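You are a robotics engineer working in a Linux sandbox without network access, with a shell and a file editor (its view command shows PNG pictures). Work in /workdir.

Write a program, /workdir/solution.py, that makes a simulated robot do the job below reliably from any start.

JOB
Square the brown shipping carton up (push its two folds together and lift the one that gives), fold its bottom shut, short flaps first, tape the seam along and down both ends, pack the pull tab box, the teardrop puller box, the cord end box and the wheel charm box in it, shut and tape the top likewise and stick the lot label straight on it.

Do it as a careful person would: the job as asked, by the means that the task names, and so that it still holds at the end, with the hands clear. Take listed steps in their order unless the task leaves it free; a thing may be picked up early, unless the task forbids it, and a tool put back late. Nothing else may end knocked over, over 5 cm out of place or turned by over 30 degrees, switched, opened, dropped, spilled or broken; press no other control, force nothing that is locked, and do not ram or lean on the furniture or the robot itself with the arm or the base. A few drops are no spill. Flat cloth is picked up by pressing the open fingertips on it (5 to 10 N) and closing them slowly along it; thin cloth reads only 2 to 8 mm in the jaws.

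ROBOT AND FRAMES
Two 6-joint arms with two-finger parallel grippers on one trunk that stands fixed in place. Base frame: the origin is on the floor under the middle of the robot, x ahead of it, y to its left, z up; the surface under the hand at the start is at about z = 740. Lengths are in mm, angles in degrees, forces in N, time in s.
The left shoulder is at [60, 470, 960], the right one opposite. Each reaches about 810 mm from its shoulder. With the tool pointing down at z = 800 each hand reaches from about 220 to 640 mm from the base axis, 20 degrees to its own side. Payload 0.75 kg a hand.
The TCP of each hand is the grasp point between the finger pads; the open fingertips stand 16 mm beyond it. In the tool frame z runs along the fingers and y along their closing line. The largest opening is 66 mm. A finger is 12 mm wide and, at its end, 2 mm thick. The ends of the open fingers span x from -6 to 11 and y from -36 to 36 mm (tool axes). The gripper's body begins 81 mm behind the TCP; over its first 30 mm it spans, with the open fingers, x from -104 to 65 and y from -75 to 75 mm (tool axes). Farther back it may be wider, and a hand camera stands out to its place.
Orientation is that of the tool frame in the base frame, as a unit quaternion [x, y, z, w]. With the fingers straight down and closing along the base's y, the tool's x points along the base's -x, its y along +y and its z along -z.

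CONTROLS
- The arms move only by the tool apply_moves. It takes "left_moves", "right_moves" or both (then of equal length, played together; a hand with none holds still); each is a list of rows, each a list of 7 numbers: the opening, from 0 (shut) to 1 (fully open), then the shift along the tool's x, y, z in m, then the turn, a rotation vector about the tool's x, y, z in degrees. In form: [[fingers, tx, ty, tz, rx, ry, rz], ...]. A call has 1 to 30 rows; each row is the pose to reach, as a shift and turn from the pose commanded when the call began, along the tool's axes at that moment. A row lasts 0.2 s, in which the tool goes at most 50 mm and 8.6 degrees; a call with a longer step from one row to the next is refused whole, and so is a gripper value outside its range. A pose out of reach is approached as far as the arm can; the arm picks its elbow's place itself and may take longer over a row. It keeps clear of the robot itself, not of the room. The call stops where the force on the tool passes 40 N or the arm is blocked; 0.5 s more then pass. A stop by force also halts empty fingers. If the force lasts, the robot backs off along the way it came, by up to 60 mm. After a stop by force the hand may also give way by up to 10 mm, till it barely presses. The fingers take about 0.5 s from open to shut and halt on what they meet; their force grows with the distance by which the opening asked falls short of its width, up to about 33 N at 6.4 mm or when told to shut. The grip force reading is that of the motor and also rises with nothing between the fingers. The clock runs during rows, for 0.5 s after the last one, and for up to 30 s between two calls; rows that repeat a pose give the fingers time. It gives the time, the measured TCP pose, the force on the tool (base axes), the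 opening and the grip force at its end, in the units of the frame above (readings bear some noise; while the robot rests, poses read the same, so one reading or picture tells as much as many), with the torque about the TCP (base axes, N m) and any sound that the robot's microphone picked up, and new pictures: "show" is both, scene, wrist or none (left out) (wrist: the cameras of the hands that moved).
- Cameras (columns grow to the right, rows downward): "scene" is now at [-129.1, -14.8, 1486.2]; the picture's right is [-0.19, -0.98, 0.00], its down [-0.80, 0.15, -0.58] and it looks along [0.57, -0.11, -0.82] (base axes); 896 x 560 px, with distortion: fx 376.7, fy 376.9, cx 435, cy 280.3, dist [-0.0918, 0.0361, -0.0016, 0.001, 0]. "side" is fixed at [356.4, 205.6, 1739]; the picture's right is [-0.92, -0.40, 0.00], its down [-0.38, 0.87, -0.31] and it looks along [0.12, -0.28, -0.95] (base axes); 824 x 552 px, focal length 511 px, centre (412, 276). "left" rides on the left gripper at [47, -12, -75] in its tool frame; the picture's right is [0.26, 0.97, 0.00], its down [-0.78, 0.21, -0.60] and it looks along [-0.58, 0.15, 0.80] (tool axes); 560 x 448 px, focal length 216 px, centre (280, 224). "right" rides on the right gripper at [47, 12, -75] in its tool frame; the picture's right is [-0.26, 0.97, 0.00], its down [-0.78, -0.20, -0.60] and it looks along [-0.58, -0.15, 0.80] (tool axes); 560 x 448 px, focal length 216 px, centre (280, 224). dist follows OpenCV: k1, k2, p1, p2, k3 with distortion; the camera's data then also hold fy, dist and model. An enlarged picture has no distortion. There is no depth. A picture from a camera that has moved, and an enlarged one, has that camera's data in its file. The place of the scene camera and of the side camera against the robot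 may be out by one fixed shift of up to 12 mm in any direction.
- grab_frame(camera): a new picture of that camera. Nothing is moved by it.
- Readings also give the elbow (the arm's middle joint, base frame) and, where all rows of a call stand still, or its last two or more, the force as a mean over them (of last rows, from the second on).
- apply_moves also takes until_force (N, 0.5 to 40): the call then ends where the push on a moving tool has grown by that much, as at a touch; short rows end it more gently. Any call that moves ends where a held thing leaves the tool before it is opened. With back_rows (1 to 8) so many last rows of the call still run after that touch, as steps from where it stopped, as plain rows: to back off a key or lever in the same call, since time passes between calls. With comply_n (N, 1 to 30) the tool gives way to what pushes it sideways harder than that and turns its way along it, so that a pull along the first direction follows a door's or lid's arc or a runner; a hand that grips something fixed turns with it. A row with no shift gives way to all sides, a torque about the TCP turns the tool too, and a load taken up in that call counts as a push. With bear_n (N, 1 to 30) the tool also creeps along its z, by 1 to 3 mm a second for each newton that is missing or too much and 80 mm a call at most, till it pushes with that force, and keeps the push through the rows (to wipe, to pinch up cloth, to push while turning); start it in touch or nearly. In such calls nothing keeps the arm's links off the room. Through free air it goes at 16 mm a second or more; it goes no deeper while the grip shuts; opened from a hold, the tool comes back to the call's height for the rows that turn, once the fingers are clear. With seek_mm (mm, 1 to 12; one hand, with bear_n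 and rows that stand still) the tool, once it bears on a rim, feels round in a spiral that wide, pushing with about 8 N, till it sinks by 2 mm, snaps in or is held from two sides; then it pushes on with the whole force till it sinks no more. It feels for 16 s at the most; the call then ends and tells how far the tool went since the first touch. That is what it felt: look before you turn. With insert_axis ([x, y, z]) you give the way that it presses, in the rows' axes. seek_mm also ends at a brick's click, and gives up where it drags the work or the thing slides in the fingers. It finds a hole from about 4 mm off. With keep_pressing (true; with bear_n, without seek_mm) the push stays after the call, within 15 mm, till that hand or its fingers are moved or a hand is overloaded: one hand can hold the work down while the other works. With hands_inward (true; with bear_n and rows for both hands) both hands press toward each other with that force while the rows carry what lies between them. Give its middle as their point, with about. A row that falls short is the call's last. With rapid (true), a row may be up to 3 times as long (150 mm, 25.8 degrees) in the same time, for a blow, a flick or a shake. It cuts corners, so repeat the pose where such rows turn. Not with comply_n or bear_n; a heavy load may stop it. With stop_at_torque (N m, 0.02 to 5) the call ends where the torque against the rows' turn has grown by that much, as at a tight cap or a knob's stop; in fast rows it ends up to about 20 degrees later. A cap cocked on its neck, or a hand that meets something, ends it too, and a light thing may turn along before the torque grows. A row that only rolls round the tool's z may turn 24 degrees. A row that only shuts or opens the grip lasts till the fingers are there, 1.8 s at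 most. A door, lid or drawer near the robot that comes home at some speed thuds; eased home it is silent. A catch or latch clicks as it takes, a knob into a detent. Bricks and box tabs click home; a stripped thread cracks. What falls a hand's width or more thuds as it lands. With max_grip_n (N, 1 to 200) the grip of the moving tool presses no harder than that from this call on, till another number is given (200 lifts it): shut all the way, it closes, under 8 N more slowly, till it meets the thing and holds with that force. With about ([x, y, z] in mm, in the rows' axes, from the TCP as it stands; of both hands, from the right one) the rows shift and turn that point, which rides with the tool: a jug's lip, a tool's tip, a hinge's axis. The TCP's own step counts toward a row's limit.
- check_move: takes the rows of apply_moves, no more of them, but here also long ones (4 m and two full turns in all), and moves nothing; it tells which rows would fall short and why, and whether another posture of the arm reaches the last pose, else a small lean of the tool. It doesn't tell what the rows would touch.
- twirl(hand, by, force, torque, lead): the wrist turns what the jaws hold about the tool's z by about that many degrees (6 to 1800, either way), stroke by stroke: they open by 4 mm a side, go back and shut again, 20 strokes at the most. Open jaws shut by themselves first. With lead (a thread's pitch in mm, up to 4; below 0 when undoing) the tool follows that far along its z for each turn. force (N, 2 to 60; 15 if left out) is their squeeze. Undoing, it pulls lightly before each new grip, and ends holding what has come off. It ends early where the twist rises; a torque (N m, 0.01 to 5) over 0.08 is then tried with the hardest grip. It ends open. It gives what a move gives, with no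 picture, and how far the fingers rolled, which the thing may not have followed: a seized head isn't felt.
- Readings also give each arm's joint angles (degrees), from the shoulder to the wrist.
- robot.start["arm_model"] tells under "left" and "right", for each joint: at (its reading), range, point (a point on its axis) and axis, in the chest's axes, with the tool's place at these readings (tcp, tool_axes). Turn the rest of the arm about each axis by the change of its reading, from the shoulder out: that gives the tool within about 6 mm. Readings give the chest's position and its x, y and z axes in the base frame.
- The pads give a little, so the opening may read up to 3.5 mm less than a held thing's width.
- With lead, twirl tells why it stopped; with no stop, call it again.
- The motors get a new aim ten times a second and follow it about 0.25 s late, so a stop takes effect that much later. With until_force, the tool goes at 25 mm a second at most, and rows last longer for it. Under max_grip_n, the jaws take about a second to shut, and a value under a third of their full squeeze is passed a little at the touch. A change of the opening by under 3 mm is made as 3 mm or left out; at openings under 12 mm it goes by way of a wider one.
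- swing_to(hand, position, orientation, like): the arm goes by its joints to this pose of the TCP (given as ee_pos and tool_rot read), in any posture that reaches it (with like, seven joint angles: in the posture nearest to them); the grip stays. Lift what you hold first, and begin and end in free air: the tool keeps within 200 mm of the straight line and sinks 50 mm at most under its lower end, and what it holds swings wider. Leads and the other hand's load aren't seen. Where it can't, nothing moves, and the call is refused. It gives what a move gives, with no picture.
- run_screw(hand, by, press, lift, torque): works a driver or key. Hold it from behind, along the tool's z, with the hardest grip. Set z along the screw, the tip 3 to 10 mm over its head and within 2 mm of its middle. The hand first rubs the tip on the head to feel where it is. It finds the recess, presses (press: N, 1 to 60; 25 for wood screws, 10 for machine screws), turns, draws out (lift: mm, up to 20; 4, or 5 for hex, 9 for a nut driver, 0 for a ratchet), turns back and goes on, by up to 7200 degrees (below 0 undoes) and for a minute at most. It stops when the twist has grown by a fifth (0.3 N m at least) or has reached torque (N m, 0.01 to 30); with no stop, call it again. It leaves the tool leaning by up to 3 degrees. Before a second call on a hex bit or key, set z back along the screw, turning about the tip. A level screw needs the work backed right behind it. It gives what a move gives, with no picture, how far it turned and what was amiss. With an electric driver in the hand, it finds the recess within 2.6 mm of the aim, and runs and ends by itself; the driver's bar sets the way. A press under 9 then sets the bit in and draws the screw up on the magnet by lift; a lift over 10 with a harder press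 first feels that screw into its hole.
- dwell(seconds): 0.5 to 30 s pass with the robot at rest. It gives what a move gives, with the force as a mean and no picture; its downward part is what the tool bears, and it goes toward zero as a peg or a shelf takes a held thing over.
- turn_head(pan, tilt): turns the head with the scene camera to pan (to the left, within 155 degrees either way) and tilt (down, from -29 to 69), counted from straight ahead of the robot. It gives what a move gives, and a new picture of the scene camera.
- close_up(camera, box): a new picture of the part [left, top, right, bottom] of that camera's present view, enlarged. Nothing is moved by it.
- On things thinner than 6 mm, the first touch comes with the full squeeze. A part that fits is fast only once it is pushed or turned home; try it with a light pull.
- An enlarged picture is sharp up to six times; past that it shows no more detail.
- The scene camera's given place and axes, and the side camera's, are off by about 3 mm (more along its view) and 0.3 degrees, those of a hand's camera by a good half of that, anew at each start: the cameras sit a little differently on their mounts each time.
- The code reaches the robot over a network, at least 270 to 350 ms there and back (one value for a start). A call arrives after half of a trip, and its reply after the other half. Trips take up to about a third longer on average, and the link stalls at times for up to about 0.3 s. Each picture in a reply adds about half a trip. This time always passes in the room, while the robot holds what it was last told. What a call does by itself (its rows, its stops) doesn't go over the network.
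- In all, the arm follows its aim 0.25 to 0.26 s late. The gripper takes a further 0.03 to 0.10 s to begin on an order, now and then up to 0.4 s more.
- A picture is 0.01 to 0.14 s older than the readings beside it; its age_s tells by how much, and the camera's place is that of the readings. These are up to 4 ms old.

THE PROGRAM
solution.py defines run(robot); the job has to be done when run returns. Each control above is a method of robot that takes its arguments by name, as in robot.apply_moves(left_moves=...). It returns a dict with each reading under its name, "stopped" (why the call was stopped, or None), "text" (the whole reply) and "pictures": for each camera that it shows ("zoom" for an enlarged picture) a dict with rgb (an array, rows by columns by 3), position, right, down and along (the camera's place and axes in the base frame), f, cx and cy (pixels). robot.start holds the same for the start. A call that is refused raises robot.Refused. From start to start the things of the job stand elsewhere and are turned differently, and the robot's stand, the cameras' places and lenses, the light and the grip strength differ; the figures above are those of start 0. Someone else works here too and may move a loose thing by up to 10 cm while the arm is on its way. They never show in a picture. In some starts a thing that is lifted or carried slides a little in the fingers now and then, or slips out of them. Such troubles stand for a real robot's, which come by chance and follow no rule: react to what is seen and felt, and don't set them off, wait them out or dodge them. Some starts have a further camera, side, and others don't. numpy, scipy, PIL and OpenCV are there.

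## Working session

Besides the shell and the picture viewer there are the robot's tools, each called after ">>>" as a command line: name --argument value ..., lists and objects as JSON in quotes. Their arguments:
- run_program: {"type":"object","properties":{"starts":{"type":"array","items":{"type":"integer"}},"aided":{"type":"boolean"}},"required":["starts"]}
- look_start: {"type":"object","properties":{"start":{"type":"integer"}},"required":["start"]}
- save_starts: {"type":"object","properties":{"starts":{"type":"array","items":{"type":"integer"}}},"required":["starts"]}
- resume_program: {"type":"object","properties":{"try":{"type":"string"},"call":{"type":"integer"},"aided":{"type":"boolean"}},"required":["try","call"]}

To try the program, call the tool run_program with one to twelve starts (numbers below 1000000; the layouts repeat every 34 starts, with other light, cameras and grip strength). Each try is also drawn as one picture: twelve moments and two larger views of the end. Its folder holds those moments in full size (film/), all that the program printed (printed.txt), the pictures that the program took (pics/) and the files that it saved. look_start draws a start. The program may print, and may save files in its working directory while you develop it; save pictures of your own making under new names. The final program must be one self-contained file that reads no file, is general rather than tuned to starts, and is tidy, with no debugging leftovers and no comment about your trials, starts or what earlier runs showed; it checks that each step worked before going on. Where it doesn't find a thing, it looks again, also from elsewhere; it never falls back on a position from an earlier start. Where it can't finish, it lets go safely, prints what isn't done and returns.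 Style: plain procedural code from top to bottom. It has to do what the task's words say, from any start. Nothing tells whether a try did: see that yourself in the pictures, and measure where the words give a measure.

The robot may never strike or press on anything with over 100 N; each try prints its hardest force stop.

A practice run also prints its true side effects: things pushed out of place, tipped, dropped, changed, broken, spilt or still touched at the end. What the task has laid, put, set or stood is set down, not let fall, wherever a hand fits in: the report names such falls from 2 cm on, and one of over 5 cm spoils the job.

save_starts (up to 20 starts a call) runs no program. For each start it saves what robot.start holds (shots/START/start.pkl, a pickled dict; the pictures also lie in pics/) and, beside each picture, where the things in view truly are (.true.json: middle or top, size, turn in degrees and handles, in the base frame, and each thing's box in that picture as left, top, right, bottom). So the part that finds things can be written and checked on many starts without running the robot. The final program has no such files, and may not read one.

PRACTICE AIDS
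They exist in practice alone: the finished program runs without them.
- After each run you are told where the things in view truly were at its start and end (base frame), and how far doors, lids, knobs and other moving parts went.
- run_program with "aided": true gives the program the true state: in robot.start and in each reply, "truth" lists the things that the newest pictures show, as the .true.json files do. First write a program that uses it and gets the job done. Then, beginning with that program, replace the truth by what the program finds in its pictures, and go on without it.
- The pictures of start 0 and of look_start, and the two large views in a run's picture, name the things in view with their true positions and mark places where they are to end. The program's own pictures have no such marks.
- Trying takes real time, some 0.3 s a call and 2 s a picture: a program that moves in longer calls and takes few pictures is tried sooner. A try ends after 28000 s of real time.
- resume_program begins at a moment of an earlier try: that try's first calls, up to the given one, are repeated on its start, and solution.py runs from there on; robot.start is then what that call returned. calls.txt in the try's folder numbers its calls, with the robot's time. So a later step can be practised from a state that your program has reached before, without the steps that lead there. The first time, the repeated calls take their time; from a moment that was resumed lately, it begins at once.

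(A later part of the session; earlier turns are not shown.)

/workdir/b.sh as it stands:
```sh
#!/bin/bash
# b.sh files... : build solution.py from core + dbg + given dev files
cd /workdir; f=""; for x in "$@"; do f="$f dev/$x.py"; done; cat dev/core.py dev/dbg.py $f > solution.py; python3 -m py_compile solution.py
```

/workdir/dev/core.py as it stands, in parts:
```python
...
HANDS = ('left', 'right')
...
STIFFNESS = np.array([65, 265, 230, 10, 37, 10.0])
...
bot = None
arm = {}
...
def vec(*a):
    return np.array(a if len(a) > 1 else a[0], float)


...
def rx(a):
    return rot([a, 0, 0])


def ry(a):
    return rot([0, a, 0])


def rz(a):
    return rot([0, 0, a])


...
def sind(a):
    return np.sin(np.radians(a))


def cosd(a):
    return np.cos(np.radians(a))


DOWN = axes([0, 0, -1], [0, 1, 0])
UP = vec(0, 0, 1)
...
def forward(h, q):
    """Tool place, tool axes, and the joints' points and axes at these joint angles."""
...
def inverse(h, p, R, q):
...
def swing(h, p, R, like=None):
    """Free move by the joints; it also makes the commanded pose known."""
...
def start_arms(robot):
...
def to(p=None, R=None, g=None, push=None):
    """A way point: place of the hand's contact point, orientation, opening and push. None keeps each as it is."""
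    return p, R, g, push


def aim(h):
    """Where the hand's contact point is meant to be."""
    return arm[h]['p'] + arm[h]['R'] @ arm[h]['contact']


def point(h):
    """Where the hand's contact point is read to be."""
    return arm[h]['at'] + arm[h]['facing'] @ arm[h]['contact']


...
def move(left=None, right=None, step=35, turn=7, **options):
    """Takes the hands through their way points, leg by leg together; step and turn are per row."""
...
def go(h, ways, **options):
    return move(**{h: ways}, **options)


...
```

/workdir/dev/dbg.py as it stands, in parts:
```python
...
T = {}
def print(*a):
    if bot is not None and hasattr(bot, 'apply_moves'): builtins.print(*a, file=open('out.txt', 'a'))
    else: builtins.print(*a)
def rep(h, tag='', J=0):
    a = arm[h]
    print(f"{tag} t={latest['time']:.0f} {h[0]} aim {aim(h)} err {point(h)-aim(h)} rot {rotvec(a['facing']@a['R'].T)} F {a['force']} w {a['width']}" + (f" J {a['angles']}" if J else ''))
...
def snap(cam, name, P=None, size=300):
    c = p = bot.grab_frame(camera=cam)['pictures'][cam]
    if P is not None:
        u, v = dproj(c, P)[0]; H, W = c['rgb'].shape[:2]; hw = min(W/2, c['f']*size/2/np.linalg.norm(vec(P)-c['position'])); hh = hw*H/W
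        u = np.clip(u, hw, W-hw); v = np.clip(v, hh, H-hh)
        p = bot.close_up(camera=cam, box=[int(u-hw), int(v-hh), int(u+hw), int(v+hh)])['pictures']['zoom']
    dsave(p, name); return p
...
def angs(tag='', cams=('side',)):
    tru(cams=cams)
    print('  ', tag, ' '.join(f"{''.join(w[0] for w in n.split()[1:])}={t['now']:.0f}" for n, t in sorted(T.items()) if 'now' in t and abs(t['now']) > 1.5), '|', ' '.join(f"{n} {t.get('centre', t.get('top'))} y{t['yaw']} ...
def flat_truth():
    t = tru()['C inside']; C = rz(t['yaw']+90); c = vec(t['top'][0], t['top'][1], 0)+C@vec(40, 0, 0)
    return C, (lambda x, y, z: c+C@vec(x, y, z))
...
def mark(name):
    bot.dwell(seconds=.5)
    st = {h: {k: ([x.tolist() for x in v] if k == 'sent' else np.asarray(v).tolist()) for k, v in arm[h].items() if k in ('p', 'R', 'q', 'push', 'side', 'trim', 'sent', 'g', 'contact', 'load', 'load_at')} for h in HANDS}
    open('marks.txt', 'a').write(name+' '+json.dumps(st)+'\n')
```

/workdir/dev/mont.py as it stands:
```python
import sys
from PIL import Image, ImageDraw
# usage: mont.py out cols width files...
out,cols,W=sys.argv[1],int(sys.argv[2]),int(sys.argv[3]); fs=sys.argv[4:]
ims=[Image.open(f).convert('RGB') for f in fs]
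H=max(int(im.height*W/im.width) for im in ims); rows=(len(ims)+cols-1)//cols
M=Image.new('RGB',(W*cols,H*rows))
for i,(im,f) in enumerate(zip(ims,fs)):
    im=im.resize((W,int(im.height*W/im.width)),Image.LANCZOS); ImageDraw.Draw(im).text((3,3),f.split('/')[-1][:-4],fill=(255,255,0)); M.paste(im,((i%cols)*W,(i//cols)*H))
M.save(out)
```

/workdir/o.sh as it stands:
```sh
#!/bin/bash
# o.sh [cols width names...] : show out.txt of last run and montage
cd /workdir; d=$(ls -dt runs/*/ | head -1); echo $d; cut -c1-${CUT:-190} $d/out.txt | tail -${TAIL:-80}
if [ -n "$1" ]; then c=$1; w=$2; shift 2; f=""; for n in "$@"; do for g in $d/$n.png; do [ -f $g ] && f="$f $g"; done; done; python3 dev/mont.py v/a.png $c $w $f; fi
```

View /workdir/v/a.png

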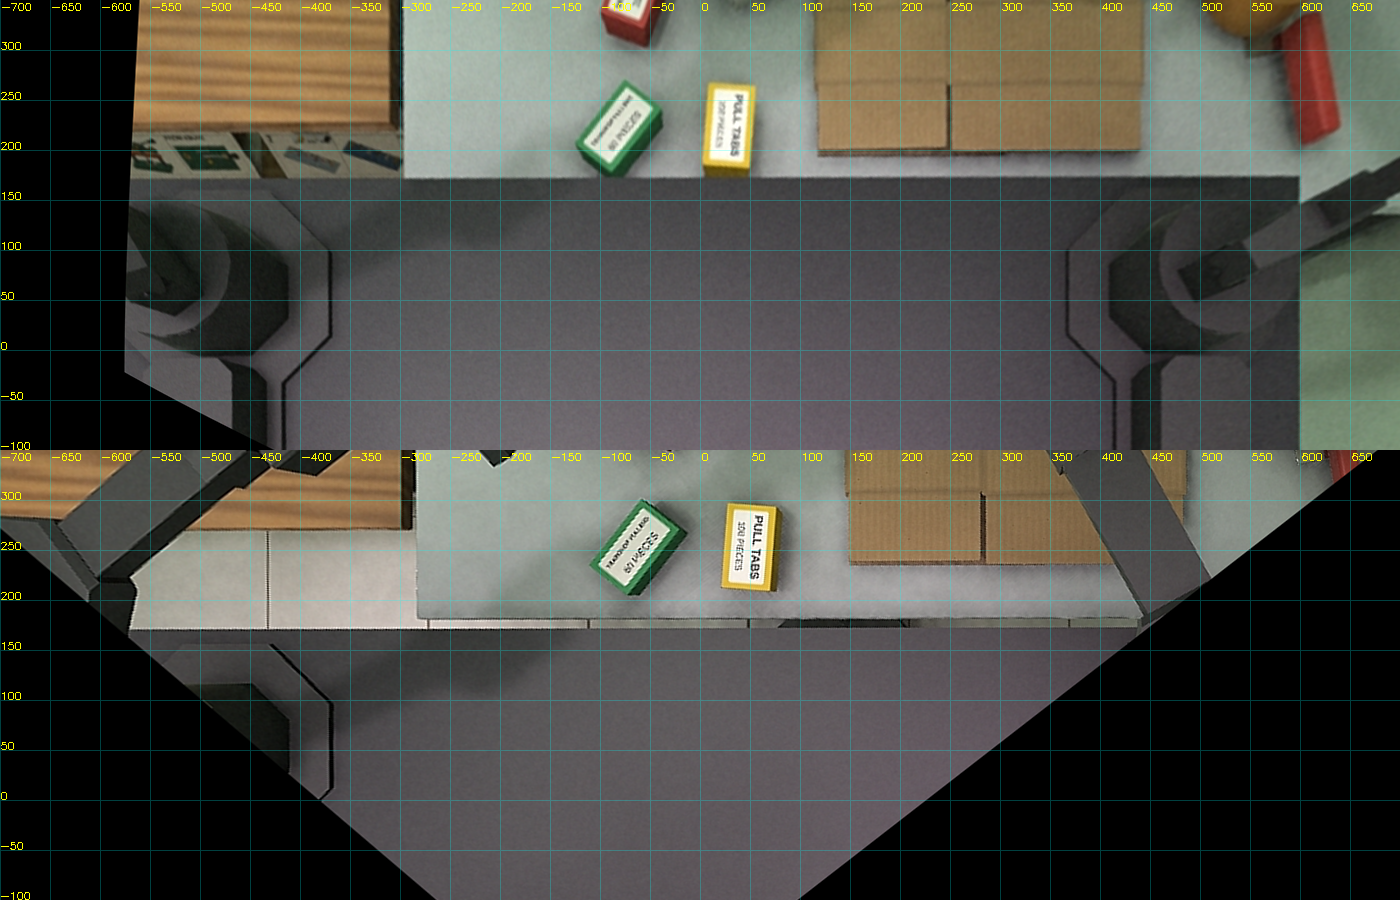

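```bash
cd /workdir
cat >> dev/core.py <<'E'


def give(h, direction):
    """Millimetres that the hand's contact point yields per newton along a direction."""
    p, R, points, lines = forward(h, arm[h]['q'])
    lever = np.cross(lines, p + R @ arm[h]['contact'] - points) @ direction
    return np.sum(lever ** 2 / STIFFNESS) / 1000


def feel(ways, reach=30, hold=3):
    """Steps the hands on, {hand: direction}, until each meets something; it then rests there with a light push."""
    todo, gone = list(ways), dict.fromkeys(ways, 0)
    while todo and max(gone.values()) < reach:
        steps = {h: np.clip(9 * give(h, ways[h]), 4, 10) for h in todo}
        move(**{h: to(aim(h) + steps[h] * ways[h]) for h in todo}, step=4)
        for h in list(todo):
            gone[h] += steps[h]
            lag = (aim(h) - point(h)) @ ways[h]
            print('   lag', h, round(lag, 1), point(h), arm[h]['force'])
            if lag > max(4, .8 * steps[h]):
                todo.remove(h)
                arm[h]['p'] = arm[h]['p'] - lag * ways[h]
                arm[h]['q'] = inverse(h, arm[h]['p'], arm[h]['R'], arm[h]['q'])[0]
                arm[h]['push'] = hold * ways[h]
    move(**{h: to() for h in ways})
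    return not todo
E
cat > dev/e7.py <<'E'
def run(robot):
    start_arms(robot)
    swing('left',[300,300,1000],DOWN); swing('right',[300,-400,1000],DOWN)
    C,W=flat_truth()
    RL=C@ry(-34)@DOWN; RR=C@rx(25)@DOWN
    arm['left']['contact']=vec(8,0,16); arm['right']['contact']=vec(2.5,-33,16)
    move([to(W(-148,25,820),RL),to(W(-148,25,770))],[to(W(-85,-272,820),RR),to(W(-85,-272,770))]); rep('left',J=1); rep('right')
    move(to(W(-148,25,752)),to(W(-85,-272,752)),step=5); rep('left'); rep('right')
    feel({'left':-UP,'right':-UP},hold=4); z={h:point(h)[2] for h in HANDS}; print(z)
    snap('left','l0',point('left'),120)
    go('left',to(W(-115,25,z['left']),push=C@vec(3,0,-4)),step=4); rep('left'); angs()
    go('left',to(push=C@vec(0,0,-10)),step=4); rep('left')
    snap('left','l1',point('left'),120)
    C,W=flat_truth()
    go('right',to(W(-85,-254,z['right']+1),push=C@vec(0,2,0)),step=3); rep('right'); angs()
    for a in (6,12,20,28):
        go('right',to(W(-85,-104-150*cosd(a),z['right']+150*sind(a)),push=C@vec(-1,3,1)),step=3); rep('right',a); angs()
        if a==12: snap('left','l2',point('left'),120)
    snap('left','l3',point('left'),150); snap('scene','s0',W(0,-75,790),600)
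    mark('cracked')
E
./b.sh e7
```

```text
(no output)
```

>>> run_program --starts '[29]' --aided true

```text
start 29: the program ran to its end; ended at 40 s after 37 calls; force stops 1, the hardest at 41 N; side effects: lot carton left bottom is still touched; lot carton back bottom is still touched; picture: runs/019_start29/film.png
truly, at the start (base frame, mm): pull tab box middle [355.0, 142.0, 757.0], turned -127.0 degrees; brown shipping carton inside top [474.0, -34.0, 818.0], turned -92.0 degrees; teardrop puller box middle [342.0, 263.0, 757.0], turned 54.0 degrees; cord end box middle [557.0, 146.0, 757.0], turned -133.0 degrees; wheel charm box middle [495.0, 263.0, 757.0], turned 129.0 degrees; lot label middle [654.0, 215.0, 815.0], turned -90.0 degrees; brown shipping carton left bottom flap middle [435.0, 2.0, 748.0], turned to 0.0 degrees (shut 90.0, open 0.0); brown shipping carton front bottom flap middle [430.0, -33.0, 742.0], turned to 0.0 degrees (shut 90.0, open 0.0); brown shipping carton back bottom flap middle [425.0, -182.0, 751.0], turned to 0.0 degrees (shut 90.0, open 0.0); brown shipping carton right bottom flap middle [428.0, -218.0, 744.0], turned to -0.0 degrees (shut 90.0, open 0.0); brown shipping carton left wall middle [515.0, 0.0, 748.0], turned to 2.0 degrees (shut 90.0, open 0.0); brown shipping carton back wall middle [509.0, -185.0, 751.0], turned to 178.0 degrees (shut 90.0, open 0.0); brown shipping carton left top flap middle [595.0, -3.0, 748.0], turned to 0.0 degrees (shut 90.0, open 0.0); label feeder middle [680.0, 215.0, 777.0], turned -90.0 degrees; brown shipping carton front top flap middle [597.0, -38.0, 742.0], turned to 0.0 degrees (shut 90.0, open 0.0)
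truly, at the end (base frame, mm): brown shipping carton middle [514.0, -35.0, 760.0], turned -91.0 degrees; pull tab box middle [355.0, 142.0, 757.0], turned -127.0 degrees; brown shipping carton inside top [478.0, -24.0, 838.0], turned -91.0 degrees; teardrop puller box middle [342.0, 263.0, 757.0], turned 54.0 degrees; cord end box middle [557.0, 146.0, 757.0], turned -133.0 degrees; wheel charm box middle [495.0, 263.0, 757.0], turned 129.0 degrees; lot label middle [654.0, 215.0, 815.0], turned -90.0 degrees; brown shipping carton left bottom flap middle [435.0, 2.0, 760.0], turned to 8.1 degrees (shut 90.0, open 0.0); brown shipping carton front bottom flap middle [430.0, -34.0, 759.0], turned to -8.0 degrees (shut 90.0, open 0.0); brown shipping carton right bottom flap middle [432.0, -216.0, 791.0], turned to 1.2 degrees (shut 90.0, open 0.0); brown shipping carton back bottom flap middle [430.0, -179.0, 801.0], turned to -13.7 degrees (shut 90.0, open 0.0); brown shipping carton right wall middle [511.0, -218.0, 786.0], turned to 2.0 degrees (shut 90.0, open 0.0); brown shipping carton left wall middle [515.0, 1.0, 762.0], turned to 2.0 degrees (shut 90.0, open 0.0); brown shipping carton back wall middle [512.0, -182.0, 788.0], turned to 178.0 degrees (shut 90.0, open 0.0); brown shipping carton back top flap middle [596.0, -184.0, 785.0], turned to 0.0 degrees (shut 90.0, open 0.0); brown shipping carton left top flap middle [595.0, -1.0, 759.0], turned to -0.0 degrees (shut 90.0, open 0.0)
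truly, parts that move: brown shipping carton left bottom flap turns from 90 (shut) to 0 (open) degrees: 0 at the start, 0 to 8.1 on the way, 8.1 at the end; brown shipping carton front bottom flap turns from 90 (shut) to 0 (open) degrees: 0 at the start, -8 to 0 on the way, -8 at the end; brown shipping carton back bottom flap turns from 90 (shut) to 0 (open) degrees: 0 at the start, -13.7 to 0 on the way, -13.7 at the end; brown shipping carton right bottom flap turns from 90 (shut) to 0 (open) degrees: -0 at the start, -0 to 1.2 on the way, 1.2 at the end; brown shipping carton left wall turns from 90 (shut) to 0 (open) degrees: 2 at the start, 2 to 2 on the way, 2 at the end; brown shipping carton back wall turns from 90 (shut) to 0 (open) degrees: 178 at the start, 178 to 178 on the way, 178 at the end; brown shipping carton left top flap turns from 90 (shut) to 0 (open) degrees: 0 at the start, 0 to 0 on the way, -0 at the end; brown shipping carton front top flap turns from 90 (shut) to 0 (open) degrees: 0 at the start, 0 to 0.5 on the way, 0.5 at the end
```

```bash
cd /workdir; ./o.sh 3 400 l0 l1 l2 l3 s0
```

```text
runs/019_start29/
 t=8 l aim [366.9  -5.2 770. ] err [-3.4  2.1  0.1] rot [ 0.2  0.2 -0.3] F [-2.9  6.4  4. ] w 65.9 J [ 67.9  46.5  77.8 -42.3  49.1  92.1]
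 t=8 r aim [ 419.5 -304.3  770. ] err [0.1 0.9 1.3] rot [0.1 0.1 0.1] F [ 1.2 -0.2  4.9] w 65.9
 t=10 l aim [366.9  -5.2 752. ] err [-0.6 -2.9  2.5] rot [-0.1 -0.1 -0.3] F [-5.4 12.2  5.1] w 65.9
 t=10 r aim [ 419.5 -304.3  752. ] err [-1.5  0.5  0.6] rot [-0.   0.1  0.1] F [ 0.1 -0.9  4.4] w 65.9
   lag left 1.6 [366.   -7.9 743.6] [-5.2 10.6  4.3]
   lag right -0.4 [ 418.3 -304.2  743.6] [0.6 0.  4. ]
   lag left 9.0 [366.3  -9.  741. ] [-8.7 16.3 14.5]
   lag right 2.1 [ 417.1 -304.5  738.2] [-5.7 -4.3 13.7]
stopped: stopped in row 2 (right hand): the force on the tool passed its limit at 41 N (the readings are from after the stop); the commanded pose is now the measured one
   lag right 0.0 [ 417.  -304.3  738.5] [ 2.1 -0.3  3.6]
   lag right 7.9 [ 424.7 -302.7  738.6] [-6.4 -5.3 13.1]
{'left': np.float64(746.6039529839782), 'right': np.float64(738.4259778054206)}
 t=20 l aim [399.9  -6.4 746.6] err [13.3  4.4  7.1] rot [-0.7 -0.3  0.6] F [-5.9 12.9  3.3] w 65.9
    bw=178 lw=2 | C [514.0, -35.0, 742.0] y-92.0 t0 C inside [474.0, -34.0, 818.0] y-92.0 tNone
 t=22 l aim [399.9  -6.4 746.6] err [8.8 3.8 3.8] rot [-2.   2.4  2.7] F [-2.  12.2 11.9] w 65.9
 t=26 r aim [ 422.6 -287.2  739.4] err [ 4.9 -0.3  4.6] rot [ 0.2 -0.9 -0.2] F [-11.2  -8.1   0.8] w 65.9
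    bw=178 lw=2 | C inside [473.0, -34.0, 819.0] y-91.0 tNone
6 t=28 r aim [ 422.6 -286.4  754.1] err [ 6.  -0.8  3.3] rot [ 1.  -1.  -0.1] F [  7.1  -3.6 -15.7] w 65.9
    bbf=-6 bw=178 fbf=-2 lbf=3 lw=2 | C inside [474.0, -32.0, 822.0] y-91.0 tNone
12 t=30 r aim [ 422.6 -283.9  769.6] err [ 5.  -3.2  0.8] rot [ 0.9 -0.4 -0.5] F [  2.7  -5.9 -17.3] w 65.9
    bbf=-9 bw=178 fbf=-5 lbf=5 lw=2 | C inside [475.0, -30.0, 827.0] y-91.0 tNone
20 t=34 r aim [ 422.7 -278.1  789.7] err [ 7.1 -8.4 -0.3] rot [ 0.6 -0.5 -0.9] F [  6.8  -6.5 -20. ] w 65.9
    bbf=-12 bw=178 fbf=-7 lbf=7 lw=2 | C inside [476.0, -27.0, 833.0] y-91.0 tNone
28 t=36 r aim [ 422.9 -269.6  808.8] err [  9.3 -16.1  -2.9] rot [ 0.1 -0.4 -1.3] F [  6.1 -10.2 -20.2] w 65.9
    bbf=-14 bw=178 fbf=-8 lbf=8 lw=2 | C inside [478.0, -24.0, 837.0] y-91.0 tNone
```

View /workdir/v/a.png

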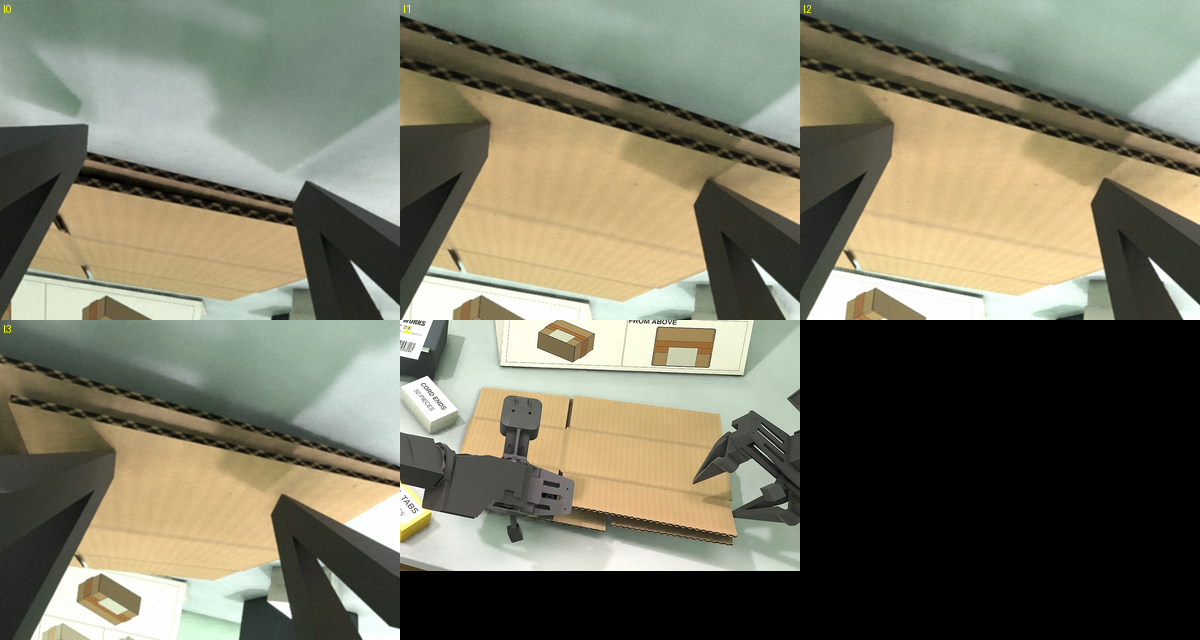

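```bash
cd /workdir; python3 - <<'E'
s=open('dev/core.py').read()
i=s.index('def feel(')
s=s[:i]+'''def feel(ways, reach=40, hold=3, firm=4.5):
    """Steps the hands on, {hand: direction}, until each meets something; it then rests there with a light push."""
    todo, gone, free = list(ways), dict.fromkeys(ways, 0), {}
    while todo and min(gone[h] for h in todo) < reach:
        steps = {h: np.clip(6 * give(h, ways[h]), 3, 8) for h in todo}
        if not move(**{h: to(aim(h) + steps[h] * ways[h]) for h in todo}, step=8):
            return False
        for h in list(todo):
            gone[h] += steps[h]
            force = -arm[h]['force'] @ ways[h]
            free[h] = min(free.get(h, 7), force) if h in free else np.clip(force, 2, 7)
            lag = (aim(h) - point(h)) @ ways[h]
            print('   lag', h, round(lag, 1), point(h), arm[h]['force'])
            if force > max(free[h], 2) + firm and lag > 0:
                todo.remove(h)
                arm[h]['p'] = arm[h]['p'] - lag * ways[h]
                arm[h]['q'] = inverse(h, arm[h]['p'], arm[h]['R'], arm[h]['q'])[0]
                arm[h]['push'] = hold * ways[h]
    move(**{h: to() for h in ways})
    return not todo
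'''
open('dev/core.py','w').write(s)
s=open('dev/e7.py').read()
s=s.replace("25,752","25,757").replace("272,752","272,757").replace("hold=4","hold=3").replace("-148,25","-148,10").replace("-115,25","-112,10").replace("push=C@vec(3,0,-4)","push=C@vec(1.5,0,-3)")
open('dev/e7.py','w').write(s)
E
./b.sh e7
```

```text
(no output)
```

>>> run_program --starts '[29]' --aided true

```text
start 29: the program ran to its end; ended at 39 s after 37 calls; force stops 0; side effects: none; picture: runs/020_start29/film.png
truly, at the start (base frame, mm): pull tab box middle [355.0, 142.0, 757.0], turned -127.0 degrees; brown shipping carton inside top [474.0, -34.0, 818.0], turned -92.0 degrees; teardrop puller box middle [342.0, 263.0, 757.0], turned 54.0 degrees; cord end box middle [557.0, 146.0, 757.0], turned -133.0 degrees; wheel charm box middle [495.0, 263.0, 757.0], turned 129.0 degrees; lot label middle [654.0, 215.0, 815.0], turned -90.0 degrees; brown shipping carton left bottom flap middle [435.0, 2.0, 748.0], turned to 0.0 degrees (shut 90.0, open 0.0); brown shipping carton front bottom flap middle [430.0, -33.0, 742.0], turned to 0.0 degrees (shut 90.0, open 0.0); brown shipping carton back bottom flap middle [425.0, -182.0, 751.0], turned to 0.0 degrees (shut 90.0, open 0.0); brown shipping carton right bottom flap middle [428.0, -218.0, 744.0], turned to -0.0 degrees (shut 90.0, open 0.0); brown shipping carton left wall middle [515.0, 0.0, 748.0], turned to 2.0 degrees (shut 90.0, open 0.0); brown shipping carton back wall middle [509.0, -185.0, 751.0], turned to 178.0 degrees (shut 90.0, open 0.0); brown shipping carton left top flap middle [595.0, -3.0, 748.0], turned to 0.0 degrees (shut 90.0, open 0.0); label feeder middle [680.0, 215.0, 777.0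], turned -90.0 degrees; brown shipping carton front top flap middle [597.0, -38.0, 742.0], turned to 0.0 degrees (shut 90.0, open 0.0)
truly, at the end (base frame, mm): brown shipping carton middle [518.0, -27.0, 742.0], turned -93.0 degrees; pull tab box middle [355.0, 142.0, 757.0], turned -127.0 degrees; brown shipping carton inside top [478.0, -24.0, 818.0], turned -93.0 degrees; teardrop puller box middle [342.0, 263.0, 757.0], turned 54.0 degrees; cord end box middle [557.0, 146.0, 757.0], turned -133.0 degrees; wheel charm box middle [495.0, 263.0, 757.0], turned 129.0 degrees; lot label middle [654.0, 215.0, 815.0], turned -90.0 degrees; brown shipping carton front bottom flap middle [434.0, -22.0, 742.0], turned to 0.0 degrees (shut 90.0, open 0.0); brown shipping carton left bottom flap middle [440.0, 13.0, 748.0], turned to 0.0 degrees (shut 90.0, open 0.0); brown shipping carton right bottom flap middle [428.0, -207.0, 744.0], turned to 0.2 degrees (shut 90.0, open 0.0); brown shipping carton back bottom flap middle [426.0, -172.0, 751.0], turned to 0.0 degrees (shut 90.0, open 0.0); brown shipping carton back wall middle [510.0, -176.0, 751.0], turned to 178.0 degrees (shut 90.0, open 0.0); brown shipping carton left wall middle [520.0, 9.0, 748.0], turned to 2.0 degrees (shut 90.0, open 0.0); brown shipping carton back top flap middle [594.0, -181.0, 751.0], turned to 0.0 degrees (shut 90.0, open 0.0); brown shipping carton front top flap middle [602.0, -31.0, 742.0], turned to 0.0 degrees (shut 90.0, open 0.0); brown shipping carton left top flap middle [600.0, 4.0, 748.0], turned to 0.0 degrees (shut 90.0, open 0.0)
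truly, parts that move: brown shipping carton left bottom flap turns from 90 (shut) to 0 (open) degrees: 0 at the start, 0 to 0 on the way, 0 at the end; brown shipping carton front bottom flap turns from 90 (shut) to 0 (open) degrees: 0 at the start, 0 to 0 on the way, 0 at the end; brown shipping carton back bottom flap turns from 90 (shut) to 0 (open) degrees: 0 at the start, 0 to 0 on the way, 0 at the end; brown shipping carton right bottom flap turns from 90 (shut) to 0 (open) degrees: -0 at the start, -0 to 0.2 on the way, 0.2 at the end; brown shipping carton left wall turns from 90 (shut) to 0 (open) degrees: 2 at the start, 2 to 2 on the way, 2 at the end; brown shipping carton back wall turns from 90 (shut) to 0 (open) degrees: 178 at the start, 178 to 178 on the way, 178 at the end; brown shipping carton left top flap turns from 90 (shut) to 0 (open) degrees: 0 at the start, 0 to 0 on the way, 0 at the end; brown shipping carton front top flap turns from 90 (shut) to 0 (open) degrees: 0 at the start, 0 to 0 on the way, 0 at the end
```

```bash
cd /workdir; ./o.sh 3 400 l0 l1 l2 l3 s0
```

```text
runs/020_start29/
 t=8 l aim [366.4 -20.2 770. ] err [-2.6  1.2  0.9] rot [ 0.2 -0.1 -0.2] F [-1.8  4.2  3.9] w 65.9 J [ 68.6  49.1  72.6 -41.1  51.5  90.7]
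 t=8 r aim [ 419.5 -304.3  770. ] err [0.1 1.  1.3] rot [0.1 0.1 0.1] F [ 1.2 -0.2  4.9] w 65.9
 t=10 l aim [366.4 -20.2 757. ] err [-2.1 -0.9  1.2] rot [ 0.2  0.  -0.3] F [-5.7 13.1  5.1] w 65.9
 t=10 r aim [ 419.5 -304.3  757. ] err [-1.4  0.5 -0.5] rot [-0.   0.1  0.1] F [ 0.  -0.9  4.5] w 65.9
   lag left 1.8 [365.6 -23.7 750.8] [-4.3  8.6  3.9]
   lag right -0.2 [ 418.3 -303.7  751.4] [1.1 0.4 4. ]
   lag left 1.8 [365.5 -22.7 742.8] [-4.6 10.5  4.9]
   lag right -0.5 [ 417.8 -303.9  745.8] [-0.9 -0.2  4.3]
   lag left 8.1 [365.7 -23.4 741.1] [-10.1  18.9  14.7]
   lag right -0.8 [ 416.2 -304.1  740.1] [-7.  -1.8  4.2]
   lag right 2.6 [ 416.9 -303.8  738.3] [-6.7 -5.3 15.6]
{'left': np.float64(740.8653599253786), 'right': np.float64(738.2609781454721)}
 t=18 l aim [402.4 -21.5 740.9] err [-19.1 -10.5  -0.1] rot [-0.2  0.9 -1.7] F [-13.5  13.7  12.3] w 65.9
    bw=178 lw=2 | C [514.0, -35.0, 742.0] y-92.0 t0 C inside [474.0, -34.0, 818.0] y-92.0 tNone
 t=20 l aim [402.4 -21.5 740.9] err [-17.   -9.4   0.3] rot [-0.8  2.3 -0.8] F [-4.   2.7 17.3] w 65.4
 t=24 r aim [ 420.2 -286.3  739.3] err [0.7 5.7 1.1] rot [ 0.5  0.1 -0.8] F [-8.4 -3.   4.4] w 65.9
    bw=178 lw=2 | C [517.0, -30.0, 742.0] y-92.0 t0 C inside [477.0, -29.0, 818.0] y-92.0 tNone
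6 t=26 r aim [ 420.2 -285.5  753.9] err [-1.  13.4  5.3] rot [ 1.6  0.5 -0.7] F [ 3.4  1.2 -8. ] w 65.9
    bw=178 lw=2 | C [518.0, -27.0, 742.0] y-93.0 t0 C inside [478.0, -24.0, 818.0] y-93.0 tNone
12 t=29 r aim [ 420.3 -283.   769.4] err [-2.6 13.8  4.8] rot [ 1.5  0.6 -0.7] F [ 1.8  0.9 -7.9] w 65.9
    bw=178 lw=2 | C [518.0, -27.0, 742.0] y-93.0 t0 C inside [478.0, -24.0, 818.0] y-93.0 tNone
20 t=32 r aim [ 420.5 -277.2  789.6] err [-4.  13.2  4.2] rot [ 1.7  0.9 -1. ] F [ 0.  -0.6 -7.1] w 65.9
    bw=178 lw=2 | C [518.0, -27.0, 742.0] y-93.0 t0 C inside [478.0, -24.0, 818.0] y-93.0 tNone
28 t=35 r aim [ 420.8 -268.7  808.7] err [-5.1 13.4  5.2] rot [ 1.6  0.9 -1. ] F [-0.2  0.2 -7.4] w 65.9
    bw=178 lw=2 | C [518.0, -27.0, 742.0] y-93.0 t0 C inside [478.0, -24.0, 818.0] y-93.0 tNone
```

View /workdir/v/a.png

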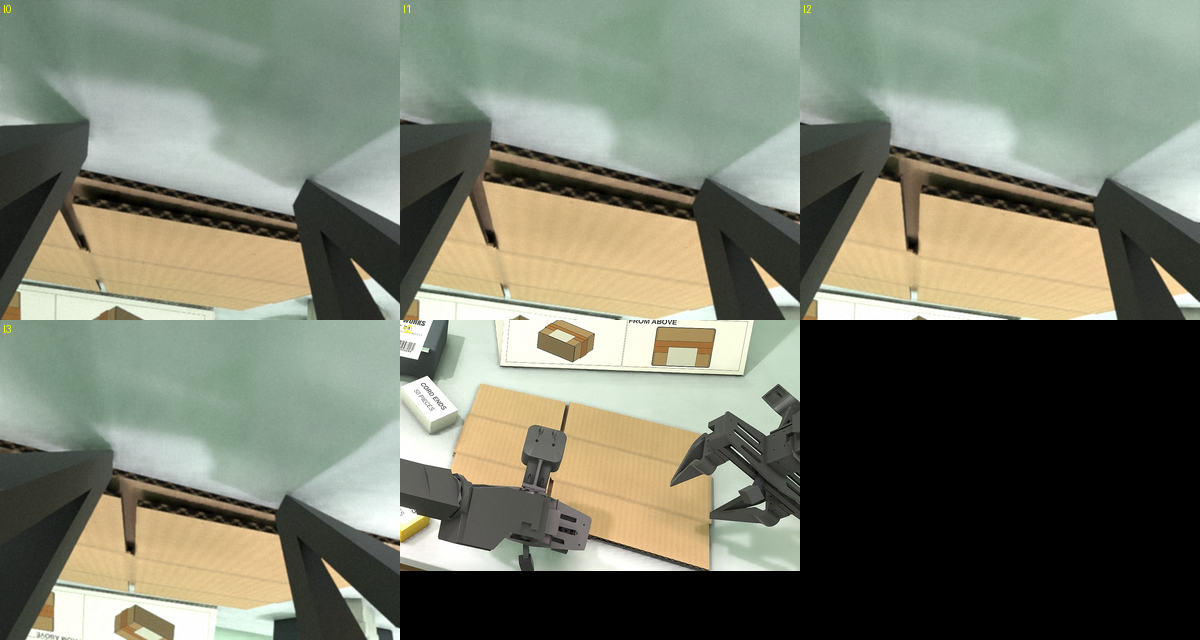

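```bash
cd /workdir; cat > dev/e7.py <<'E'
def run(robot):
    start_arms(robot)
    swing('left',[300,300,1000],DOWN); swing('right',[300,-400,1000],DOWN)
    C,W=flat_truth()
    RL=C@ry(-35)@rz(-90)@DOWN; RR=C@rx(25)@DOWN
    arm['left']['contact']=vec(2.5,35*np.sign(-RL[2,1]),16); arm['right']['contact']=vec(2.5,-33,16)
    move([to(W(-142,-10,820),RL),to(W(-142,-10,770))],[to(W(-30,-275,820),RR),to(W(-30,-275,770))]); rep('left',J=1); rep('right')
    move(to(W(-142,-10,755)),to(W(-30,-275,755)),step=5); rep('left'); rep('right')
    feel({'left':-UP,'right':-UP},hold=2); z={h:point(h)[2] for h in HANDS}; print(z)
    lift=7
    for k in range(4):
        go('left',[to(W(-142,-10,z['left']+lift+6),push=[0,0,0]),to(W(-142,-10,z['left']+lift+6)),to(W(-130,-10,z['left']+lift))],step=4); rep('left')
        go('left',to(W(-112,-10,z['left']+lift)),step=3); rep('left'); angs()
        snap('left',f'l0{k}',point('left'),80)
        feel({'left':-UP},hold=5); rep('left')
        h=point('left')[2]-z['left']; print('height',h)
        snap('left',f'l1{k}',point('left'),80)
        C,W=flat_truth()
        if 2<h<7: break
        lift+=-3 if h>7 else 3
        go('left',to(aim('left')+[0,0,10],push=[0,0,0]))
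    go('left',to(push=[0,0,-9]))
    go('right',to(W(-30,-256,z['right']+1.5),push=C@vec(-.7,2,0)),step=3); rep('right'); angs()
    for a in (6,12,20,28):
        go('right',to(W(-30,-106-150*cosd(a),z['right']+150*sind(a)),push=C@vec(-1,3,1)),step=3); rep('right',a); angs()
        if a==12: snap('left','l2',point('left'),120)
    snap('left','l3',point('left'),150); snap('scene','s0',W(0,-75,790),600)
    mark('cracked')
E
./b.sh e7
```

```text
(no output)
```

>>> run_program --starts '[29]' --aided true

```text
start 29: the program ran to its end; ended at 43 s after 40 calls; force stops 0; side effects: lot carton right is still touched; lot carton left bottom is still touched; lot carton front bottom is still touched; picture: runs/021_start29/film.png
truly, at the start (base frame, mm): pull tab box middle [355.0, 142.0, 757.0], turned -127.0 degrees; brown shipping carton inside top [474.0, -34.0, 818.0], turned -92.0 degrees; teardrop puller box middle [342.0, 263.0, 757.0], turned 54.0 degrees; cord end box middle [557.0, 146.0, 757.0], turned -133.0 degrees; wheel charm box middle [495.0, 263.0, 757.0], turned 129.0 degrees; lot label middle [654.0, 215.0, 815.0], turned -90.0 degrees; brown shipping carton left bottom flap middle [435.0, 2.0, 748.0], turned to 0.0 degrees (shut 90.0, open 0.0); brown shipping carton front bottom flap middle [430.0, -33.0, 742.0], turned to 0.0 degrees (shut 90.0, open 0.0); brown shipping carton back bottom flap middle [425.0, -182.0, 751.0], turned to 0.0 degrees (shut 90.0, open 0.0); brown shipping carton right bottom flap middle [428.0, -218.0, 744.0], turned to -0.0 degrees (shut 90.0, open 0.0); brown shipping carton left wall middle [515.0, 0.0, 748.0], turned to 2.0 degrees (shut 90.0, open 0.0); brown shipping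 carton back wall middle [509.0, -185.0, 751.0], turned to 178.0 degrees (shut 90.0, open 0.0); brown shipping carton left top flap middle [595.0, -3.0, 748.0], turned to 0.0 degrees (shut 90.0, open 0.0); label feeder middle [680.0, 215.0, 777.0], turned -90.0 degrees; brown shipping carton front top flap middle [597.0, -38.0, 742.0], turned to 0.0 degrees (shut 90.0, open 0.0)
truly, at the end (base frame, mm): brown shipping carton middle [519.0, -31.0, 757.0], turned -92.0 degrees; pull tab box middle [355.0, 142.0, 757.0], turned -127.0 degrees; brown shipping carton inside top [476.0, -23.0, 831.0], turned -92.0 degrees; teardrop puller box middle [342.0, 263.0, 757.0], turned 54.0 degrees; cord end box middle [557.0, 146.0, 757.0], turned -133.0 degrees; wheel charm box middle [495.0, 263.0, 757.0], turned 129.0 degrees; lot label middle [654.0, 215.0, 815.0], turned -90.0 degrees; brown shipping carton front bottom flap middle [435.0, -28.0, 752.0], turned to -0.5 degrees (shut 90.0, open 0.0); brown shipping carton left bottom flap middle [439.0, 10.0, 770.0], turned to 1.3 degrees (shut 90.0, open 0.0); brown shipping carton right wall middle [512.0, -212.0, 788.0], turned to 13.1 degrees (shut 90.0, open 0.0); brown shipping carton right bottom flap middle [432.0, -210.0, 784.0], turned to -0.0 degrees (shut 90.0, open 0.0); brown shipping carton back wall middle [512.0, -173.0, 806.0], turned to 166.9 degrees (shut 90.0, open 0.0); brown shipping carton left wall middle [519.0, 8.0, 774.0], turned to 13.1 degrees (shut 90.0, open 0.0); brown shipping carton back bottom flap middle [429.0, -171.0, 802.0], turned to 0.0 degrees (shut 90.0, open 0.0); brown shipping carton right top flap middle [592.0, -214.0, 792.0], turned to -0.0 degrees (shut 90.0, open 0.0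); brown shipping carton back top flap middle [596.0, -175.0, 810.0], turned to 0.0 degrees (shut 90.0, open 0.0)
truly, parts that move: brown shipping carton left bottom flap turns from 90 (shut) to 0 (open) degrees: 0 at the start, 0 to 1.3 on the way, 1.3 at the end; brown shipping carton front bottom flap turns from 90 (shut) to 0 (open) degrees: 0 at the start, -0.5 to 0 on the way, -0.5 at the end; brown shipping carton back bottom flap turns from 90 (shut) to 0 (open) degrees: 0 at the start, 0 to 0 on the way, 0 at the end; brown shipping carton right bottom flap turns from 90 (shut) to 0 (open) degrees: -0 at the start, -0 to -0 on the way, -0 at the end; brown shipping carton left wall turns from 90 (shut) to 0 (open) degrees: 2 at the start, 2 to 14.4 on the way, 13.1 at the end; brown shipping carton back wall turns from 90 (shut) to 0 (open) degrees: 178 at the start, 165.6 to 178 on the way, 166.9 at the end; brown shipping carton left top flap turns from 90 (shut) to 0 (open) degrees: 0 at the start, 0 to 0 on the way, 0 at the end; brown shipping carton front top flap turns from 90 (shut) to 0 (open) degrees: 0 at the start, 0 to 0 on the way, 0 at the end
```

```bash
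cd /workdir; ./o.sh 4 350 'l0?' 'l1?' l2 l3 s0
```

```text
runs/021_start29/
 t=9 l aim [371.7 -40.4 770. ] err [-1.3 -0.   1.1] rot [-0.   0.  -0.3] F [-0.9  2.   3.8] w 65.9 J [ 67.1  54.   59.6 -38.5  56.4  -6.2]
 t=9 r aim [ 474.4 -309.2  770. ] err [-2.3 -0.6  1. ] rot [-0. -0. -0.] F [1.1 0.3 4.7] w 65.9
 t=10 l aim [371.7 -40.4 755. ] err [-1.7  0.4 -0.1] rot [ 0.   0.1 -0.3] F [-3.4  6.9  4.7] w 65.9
 t=10 r aim [ 474.4 -309.2  755. ] err [-2.6 -1.5 -0.6] rot [-0.   0.2  0. ] F [-1.2 -1.1  4.3] w 65.9
   lag left -1.0 [370.5 -40.3 746. ] [-7.1 15.   3.9]
   lag right -1.2 [ 471.5 -310.6  747. ] [-2.1 -0.7  3.9]
   lag left 1.7 [371.8 -41.7 740.7] [-7.  16.1  5.3]
   lag right -1.7 [ 470.1 -310.9  739.8] [-8.3 -2.2  4.8]
   lag left 9.4 [372.8 -43.7 740.4] [-10.9  22.   13.5]
   lag right 2.8 [ 471.6 -310.8  737.6] [-18.   -5.2  14.8]
{'left': np.float64(740.3025773438525), 'right': np.float64(737.635171608947)}
 t=17 l aim [383.7 -40.9 747.3] err [-0.1 -0.6  0.8] rot [0.  0.  0.1] F [-6.5 15.9  4.3] w 65.9
 t=19 l aim [401.7 -41.5 747.3] err [-1.8 -0.6  0.9] rot [ 0.   0.1 -0.3] F [-9.8 18.8  3.5] w 65.9
    bw=178 lw=2 | C inside [479.0, -34.0, 818.0] y-93.0 tNone
   lag left 5.2 [402.9 -45.9 744.5] [ 1.3 -3.5  1.5]
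   lag left 12.3 [403.2 -46.  743.6] [-7.1 11.1 10.9]
 t=23 l aim [401.7 -41.5 743.6] err [ 0.5 -3.9 -0.5] rot [-1.4  0.6  0.8] F [-1.   5.3  6.8] w 65.0
height 2.8438730350043215
 t=28 r aim [ 476.6 -290.2  739.1] err [-0.1  1.   0.1] rot [ 0.5  0.4 -1.1] F [-5.3 -3.9  3.5] w 65.9
    bw=178 lw=2 | C [518.0, -34.0, 742.0] y-93.0 t0 C inside [478.0, -32.0, 819.0] y-93.0 tNone
6 t=31 r aim [ 476.6 -289.4  753.3] err [1.3 2.6 2.5] rot [ 1.4  0.5 -1.5] F [ 3.  -3.7 -7.5] w 65.9
    bw=171 lw=9 | C [518.0, -33.0, 742.0] y-92.0 t0 C inside [478.0, -31.0, 818.0] y-92.0 tNone
12 t=33 r aim [ 476.8 -286.9  768.8] err [1.5 2.4 1.6] rot [ 1.5  0.7 -1.5] F [ -0.1  -4.3 -11.1] w 65.9
    bw=166 lw=14 | C [518.0, -32.0, 742.0] y-92.0 t0 C inside [478.0, -31.0, 819.0] y-92.0 tNone
20 t=37 r aim [ 477.1 -281.1  788.9] err [-0.4 -2.6 -4.7] rot [ 0.9  1.2 -1.5] F [  3.9  -4.8 -17.5] w 65.9
    bw=166 lw=14 | C [517.0, -32.0, 748.0] y-92.0 t2 C inside [477.0, -28.0, 824.0] y-92.0 tNone
28 t=39 r aim [ 477.5 -272.6  808.1] err [ 2.4 -8.9 -9.6] rot [ 0.9  1.1 -1.8] F [  7.1  -5.7 -20.4] w 65.9
    bw=167 lw=13 | C [518.0, -31.0, 756.0] y-92.0 t5 C inside [475.0, -24.0, 830.0] y-92.0 tNone
```

View /workdir/v/a.png

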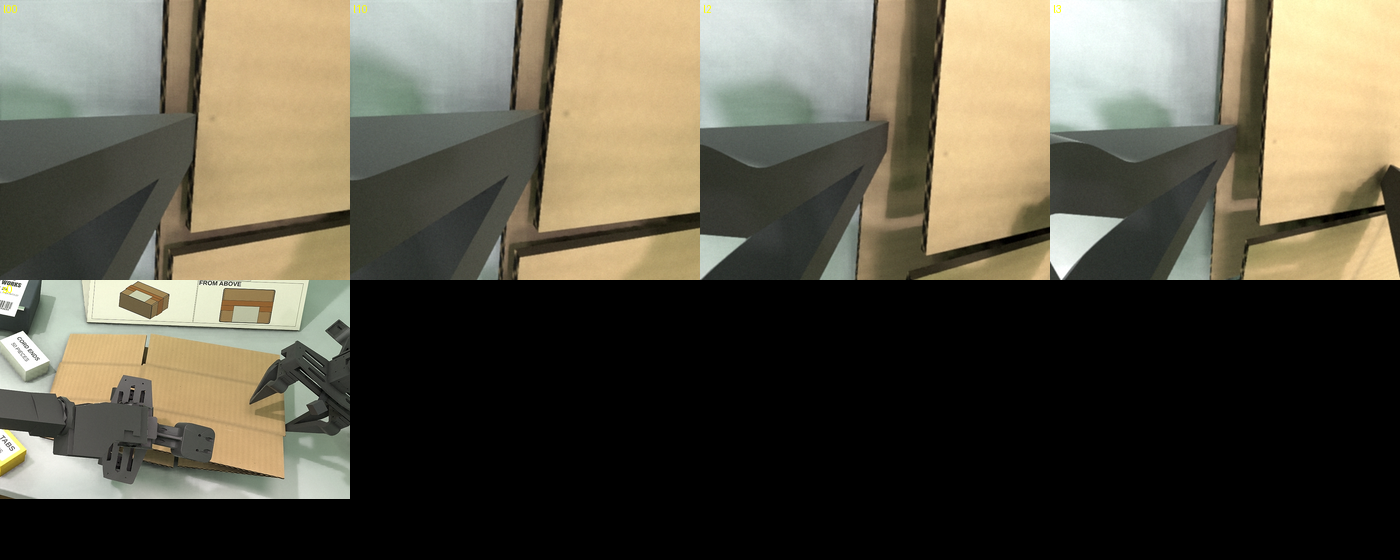

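```bash
cd /workdir
python3 - <<'E'
s=open('/workdir/dev/e7.py').read()
i=s.index("    go('left',to(push=[0,0,-9]))")
s=s[:i]+'''    go('left',to(push=[0,0,-9]))
    go('right',to(W(-30,-256,z['right']+1.5),push=C@vec(-.7,2,0)),step=3)
    go('right',to(W(-30,-106-150*cosd(11),z['right']+150*sind(11)),push=C@vec(-1,3,1)),step=3); angs()
    go('right',[to(push=[0,0,0]),to(aim('right')+C@vec(0,-25,0))]); angs('rel')
    go('left',[to(push=[0,0,0]),to(aim('left')+C@vec(-25,0,20)),to(aim('left')+C@vec(-25,0,100))]); angs('rel')
    C,W=flat_truth()
    arm['left']['contact']=vec(2.5,0,16)
    RL=C@rx(-45)@rz(-90)@DOWN
    go('left',[to(W(-100,125,900),C@ry(-20)@rz(-90)@DOWN),to(W(0,125,830),RL),to(W(0,125,755))]); feel({'left':-UP},hold=0); zl=point('left')[2]
    go('left',[to(W(0,125,zl+5)),to(W(0,113,zl+2)),to(W(0,113,zl),push=[0,0,-6])],step=4)
    mark('stop')
    dz=z['right']-740
    def now(): angs(); return [T[k]['now'] for k in('C left wall','C right wall') if k in T][0] if 'C left wall' in T or 'C right wall' in T else 180-T['C back wall']['now']
    def notch(f,out=0,radial=0):
        lean=np.interp(f,[30,90,180],[35,45,0]); R=C@rx(lean)@DOWN
        K=vec(0,-110-150*cosd(f)-4*np.tan(np.radians(f/2))*(f<90)-4*(f>=90)*np.tan(np.radians(90-f/2)),748+150*sind(f)+dz)
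        d=np.interp(f,[30,90],[14,1])*1 if 0 else min(66*sind(lean)/sind(f), np.interp(f,[20,90],[10,47]) if f<90 else 99)
        P=K+d*vec(0,cosd(f),-sind(f))
        if f<90: P=P+vec(0,0,0)
        return to(W(*(P+out*vec(0,-sind(lean),cosd(lean))*0+out*vec(0,-1,0))),R,push=C@vec(0,radial*cosd(f),-radial*sind(f)))
    for top in (50,85):
        f=now(); 
        go('right',[notch(f,30),notch(f,0)],step=8); rep('right')
        go('right',[notch(a,-3) for a in np.arange(f+5,top+1,5)],step=15); rep('right',top); now(); snap('scene',f's{top}',W(0,-75,790),600)
        go('right',[notch(a,5) for a in np.arange(top,top-30,-5)]+[notch(top-30,90)],step=15); angs('rel')
        bot.dwell(seconds=5); angs('5s')
        C,W=flat_truth()
    mark('85')
'''
open('/workdir/dev/e7.py','w').write(s)
E
./b.sh e7
```

```text
(no output)
```

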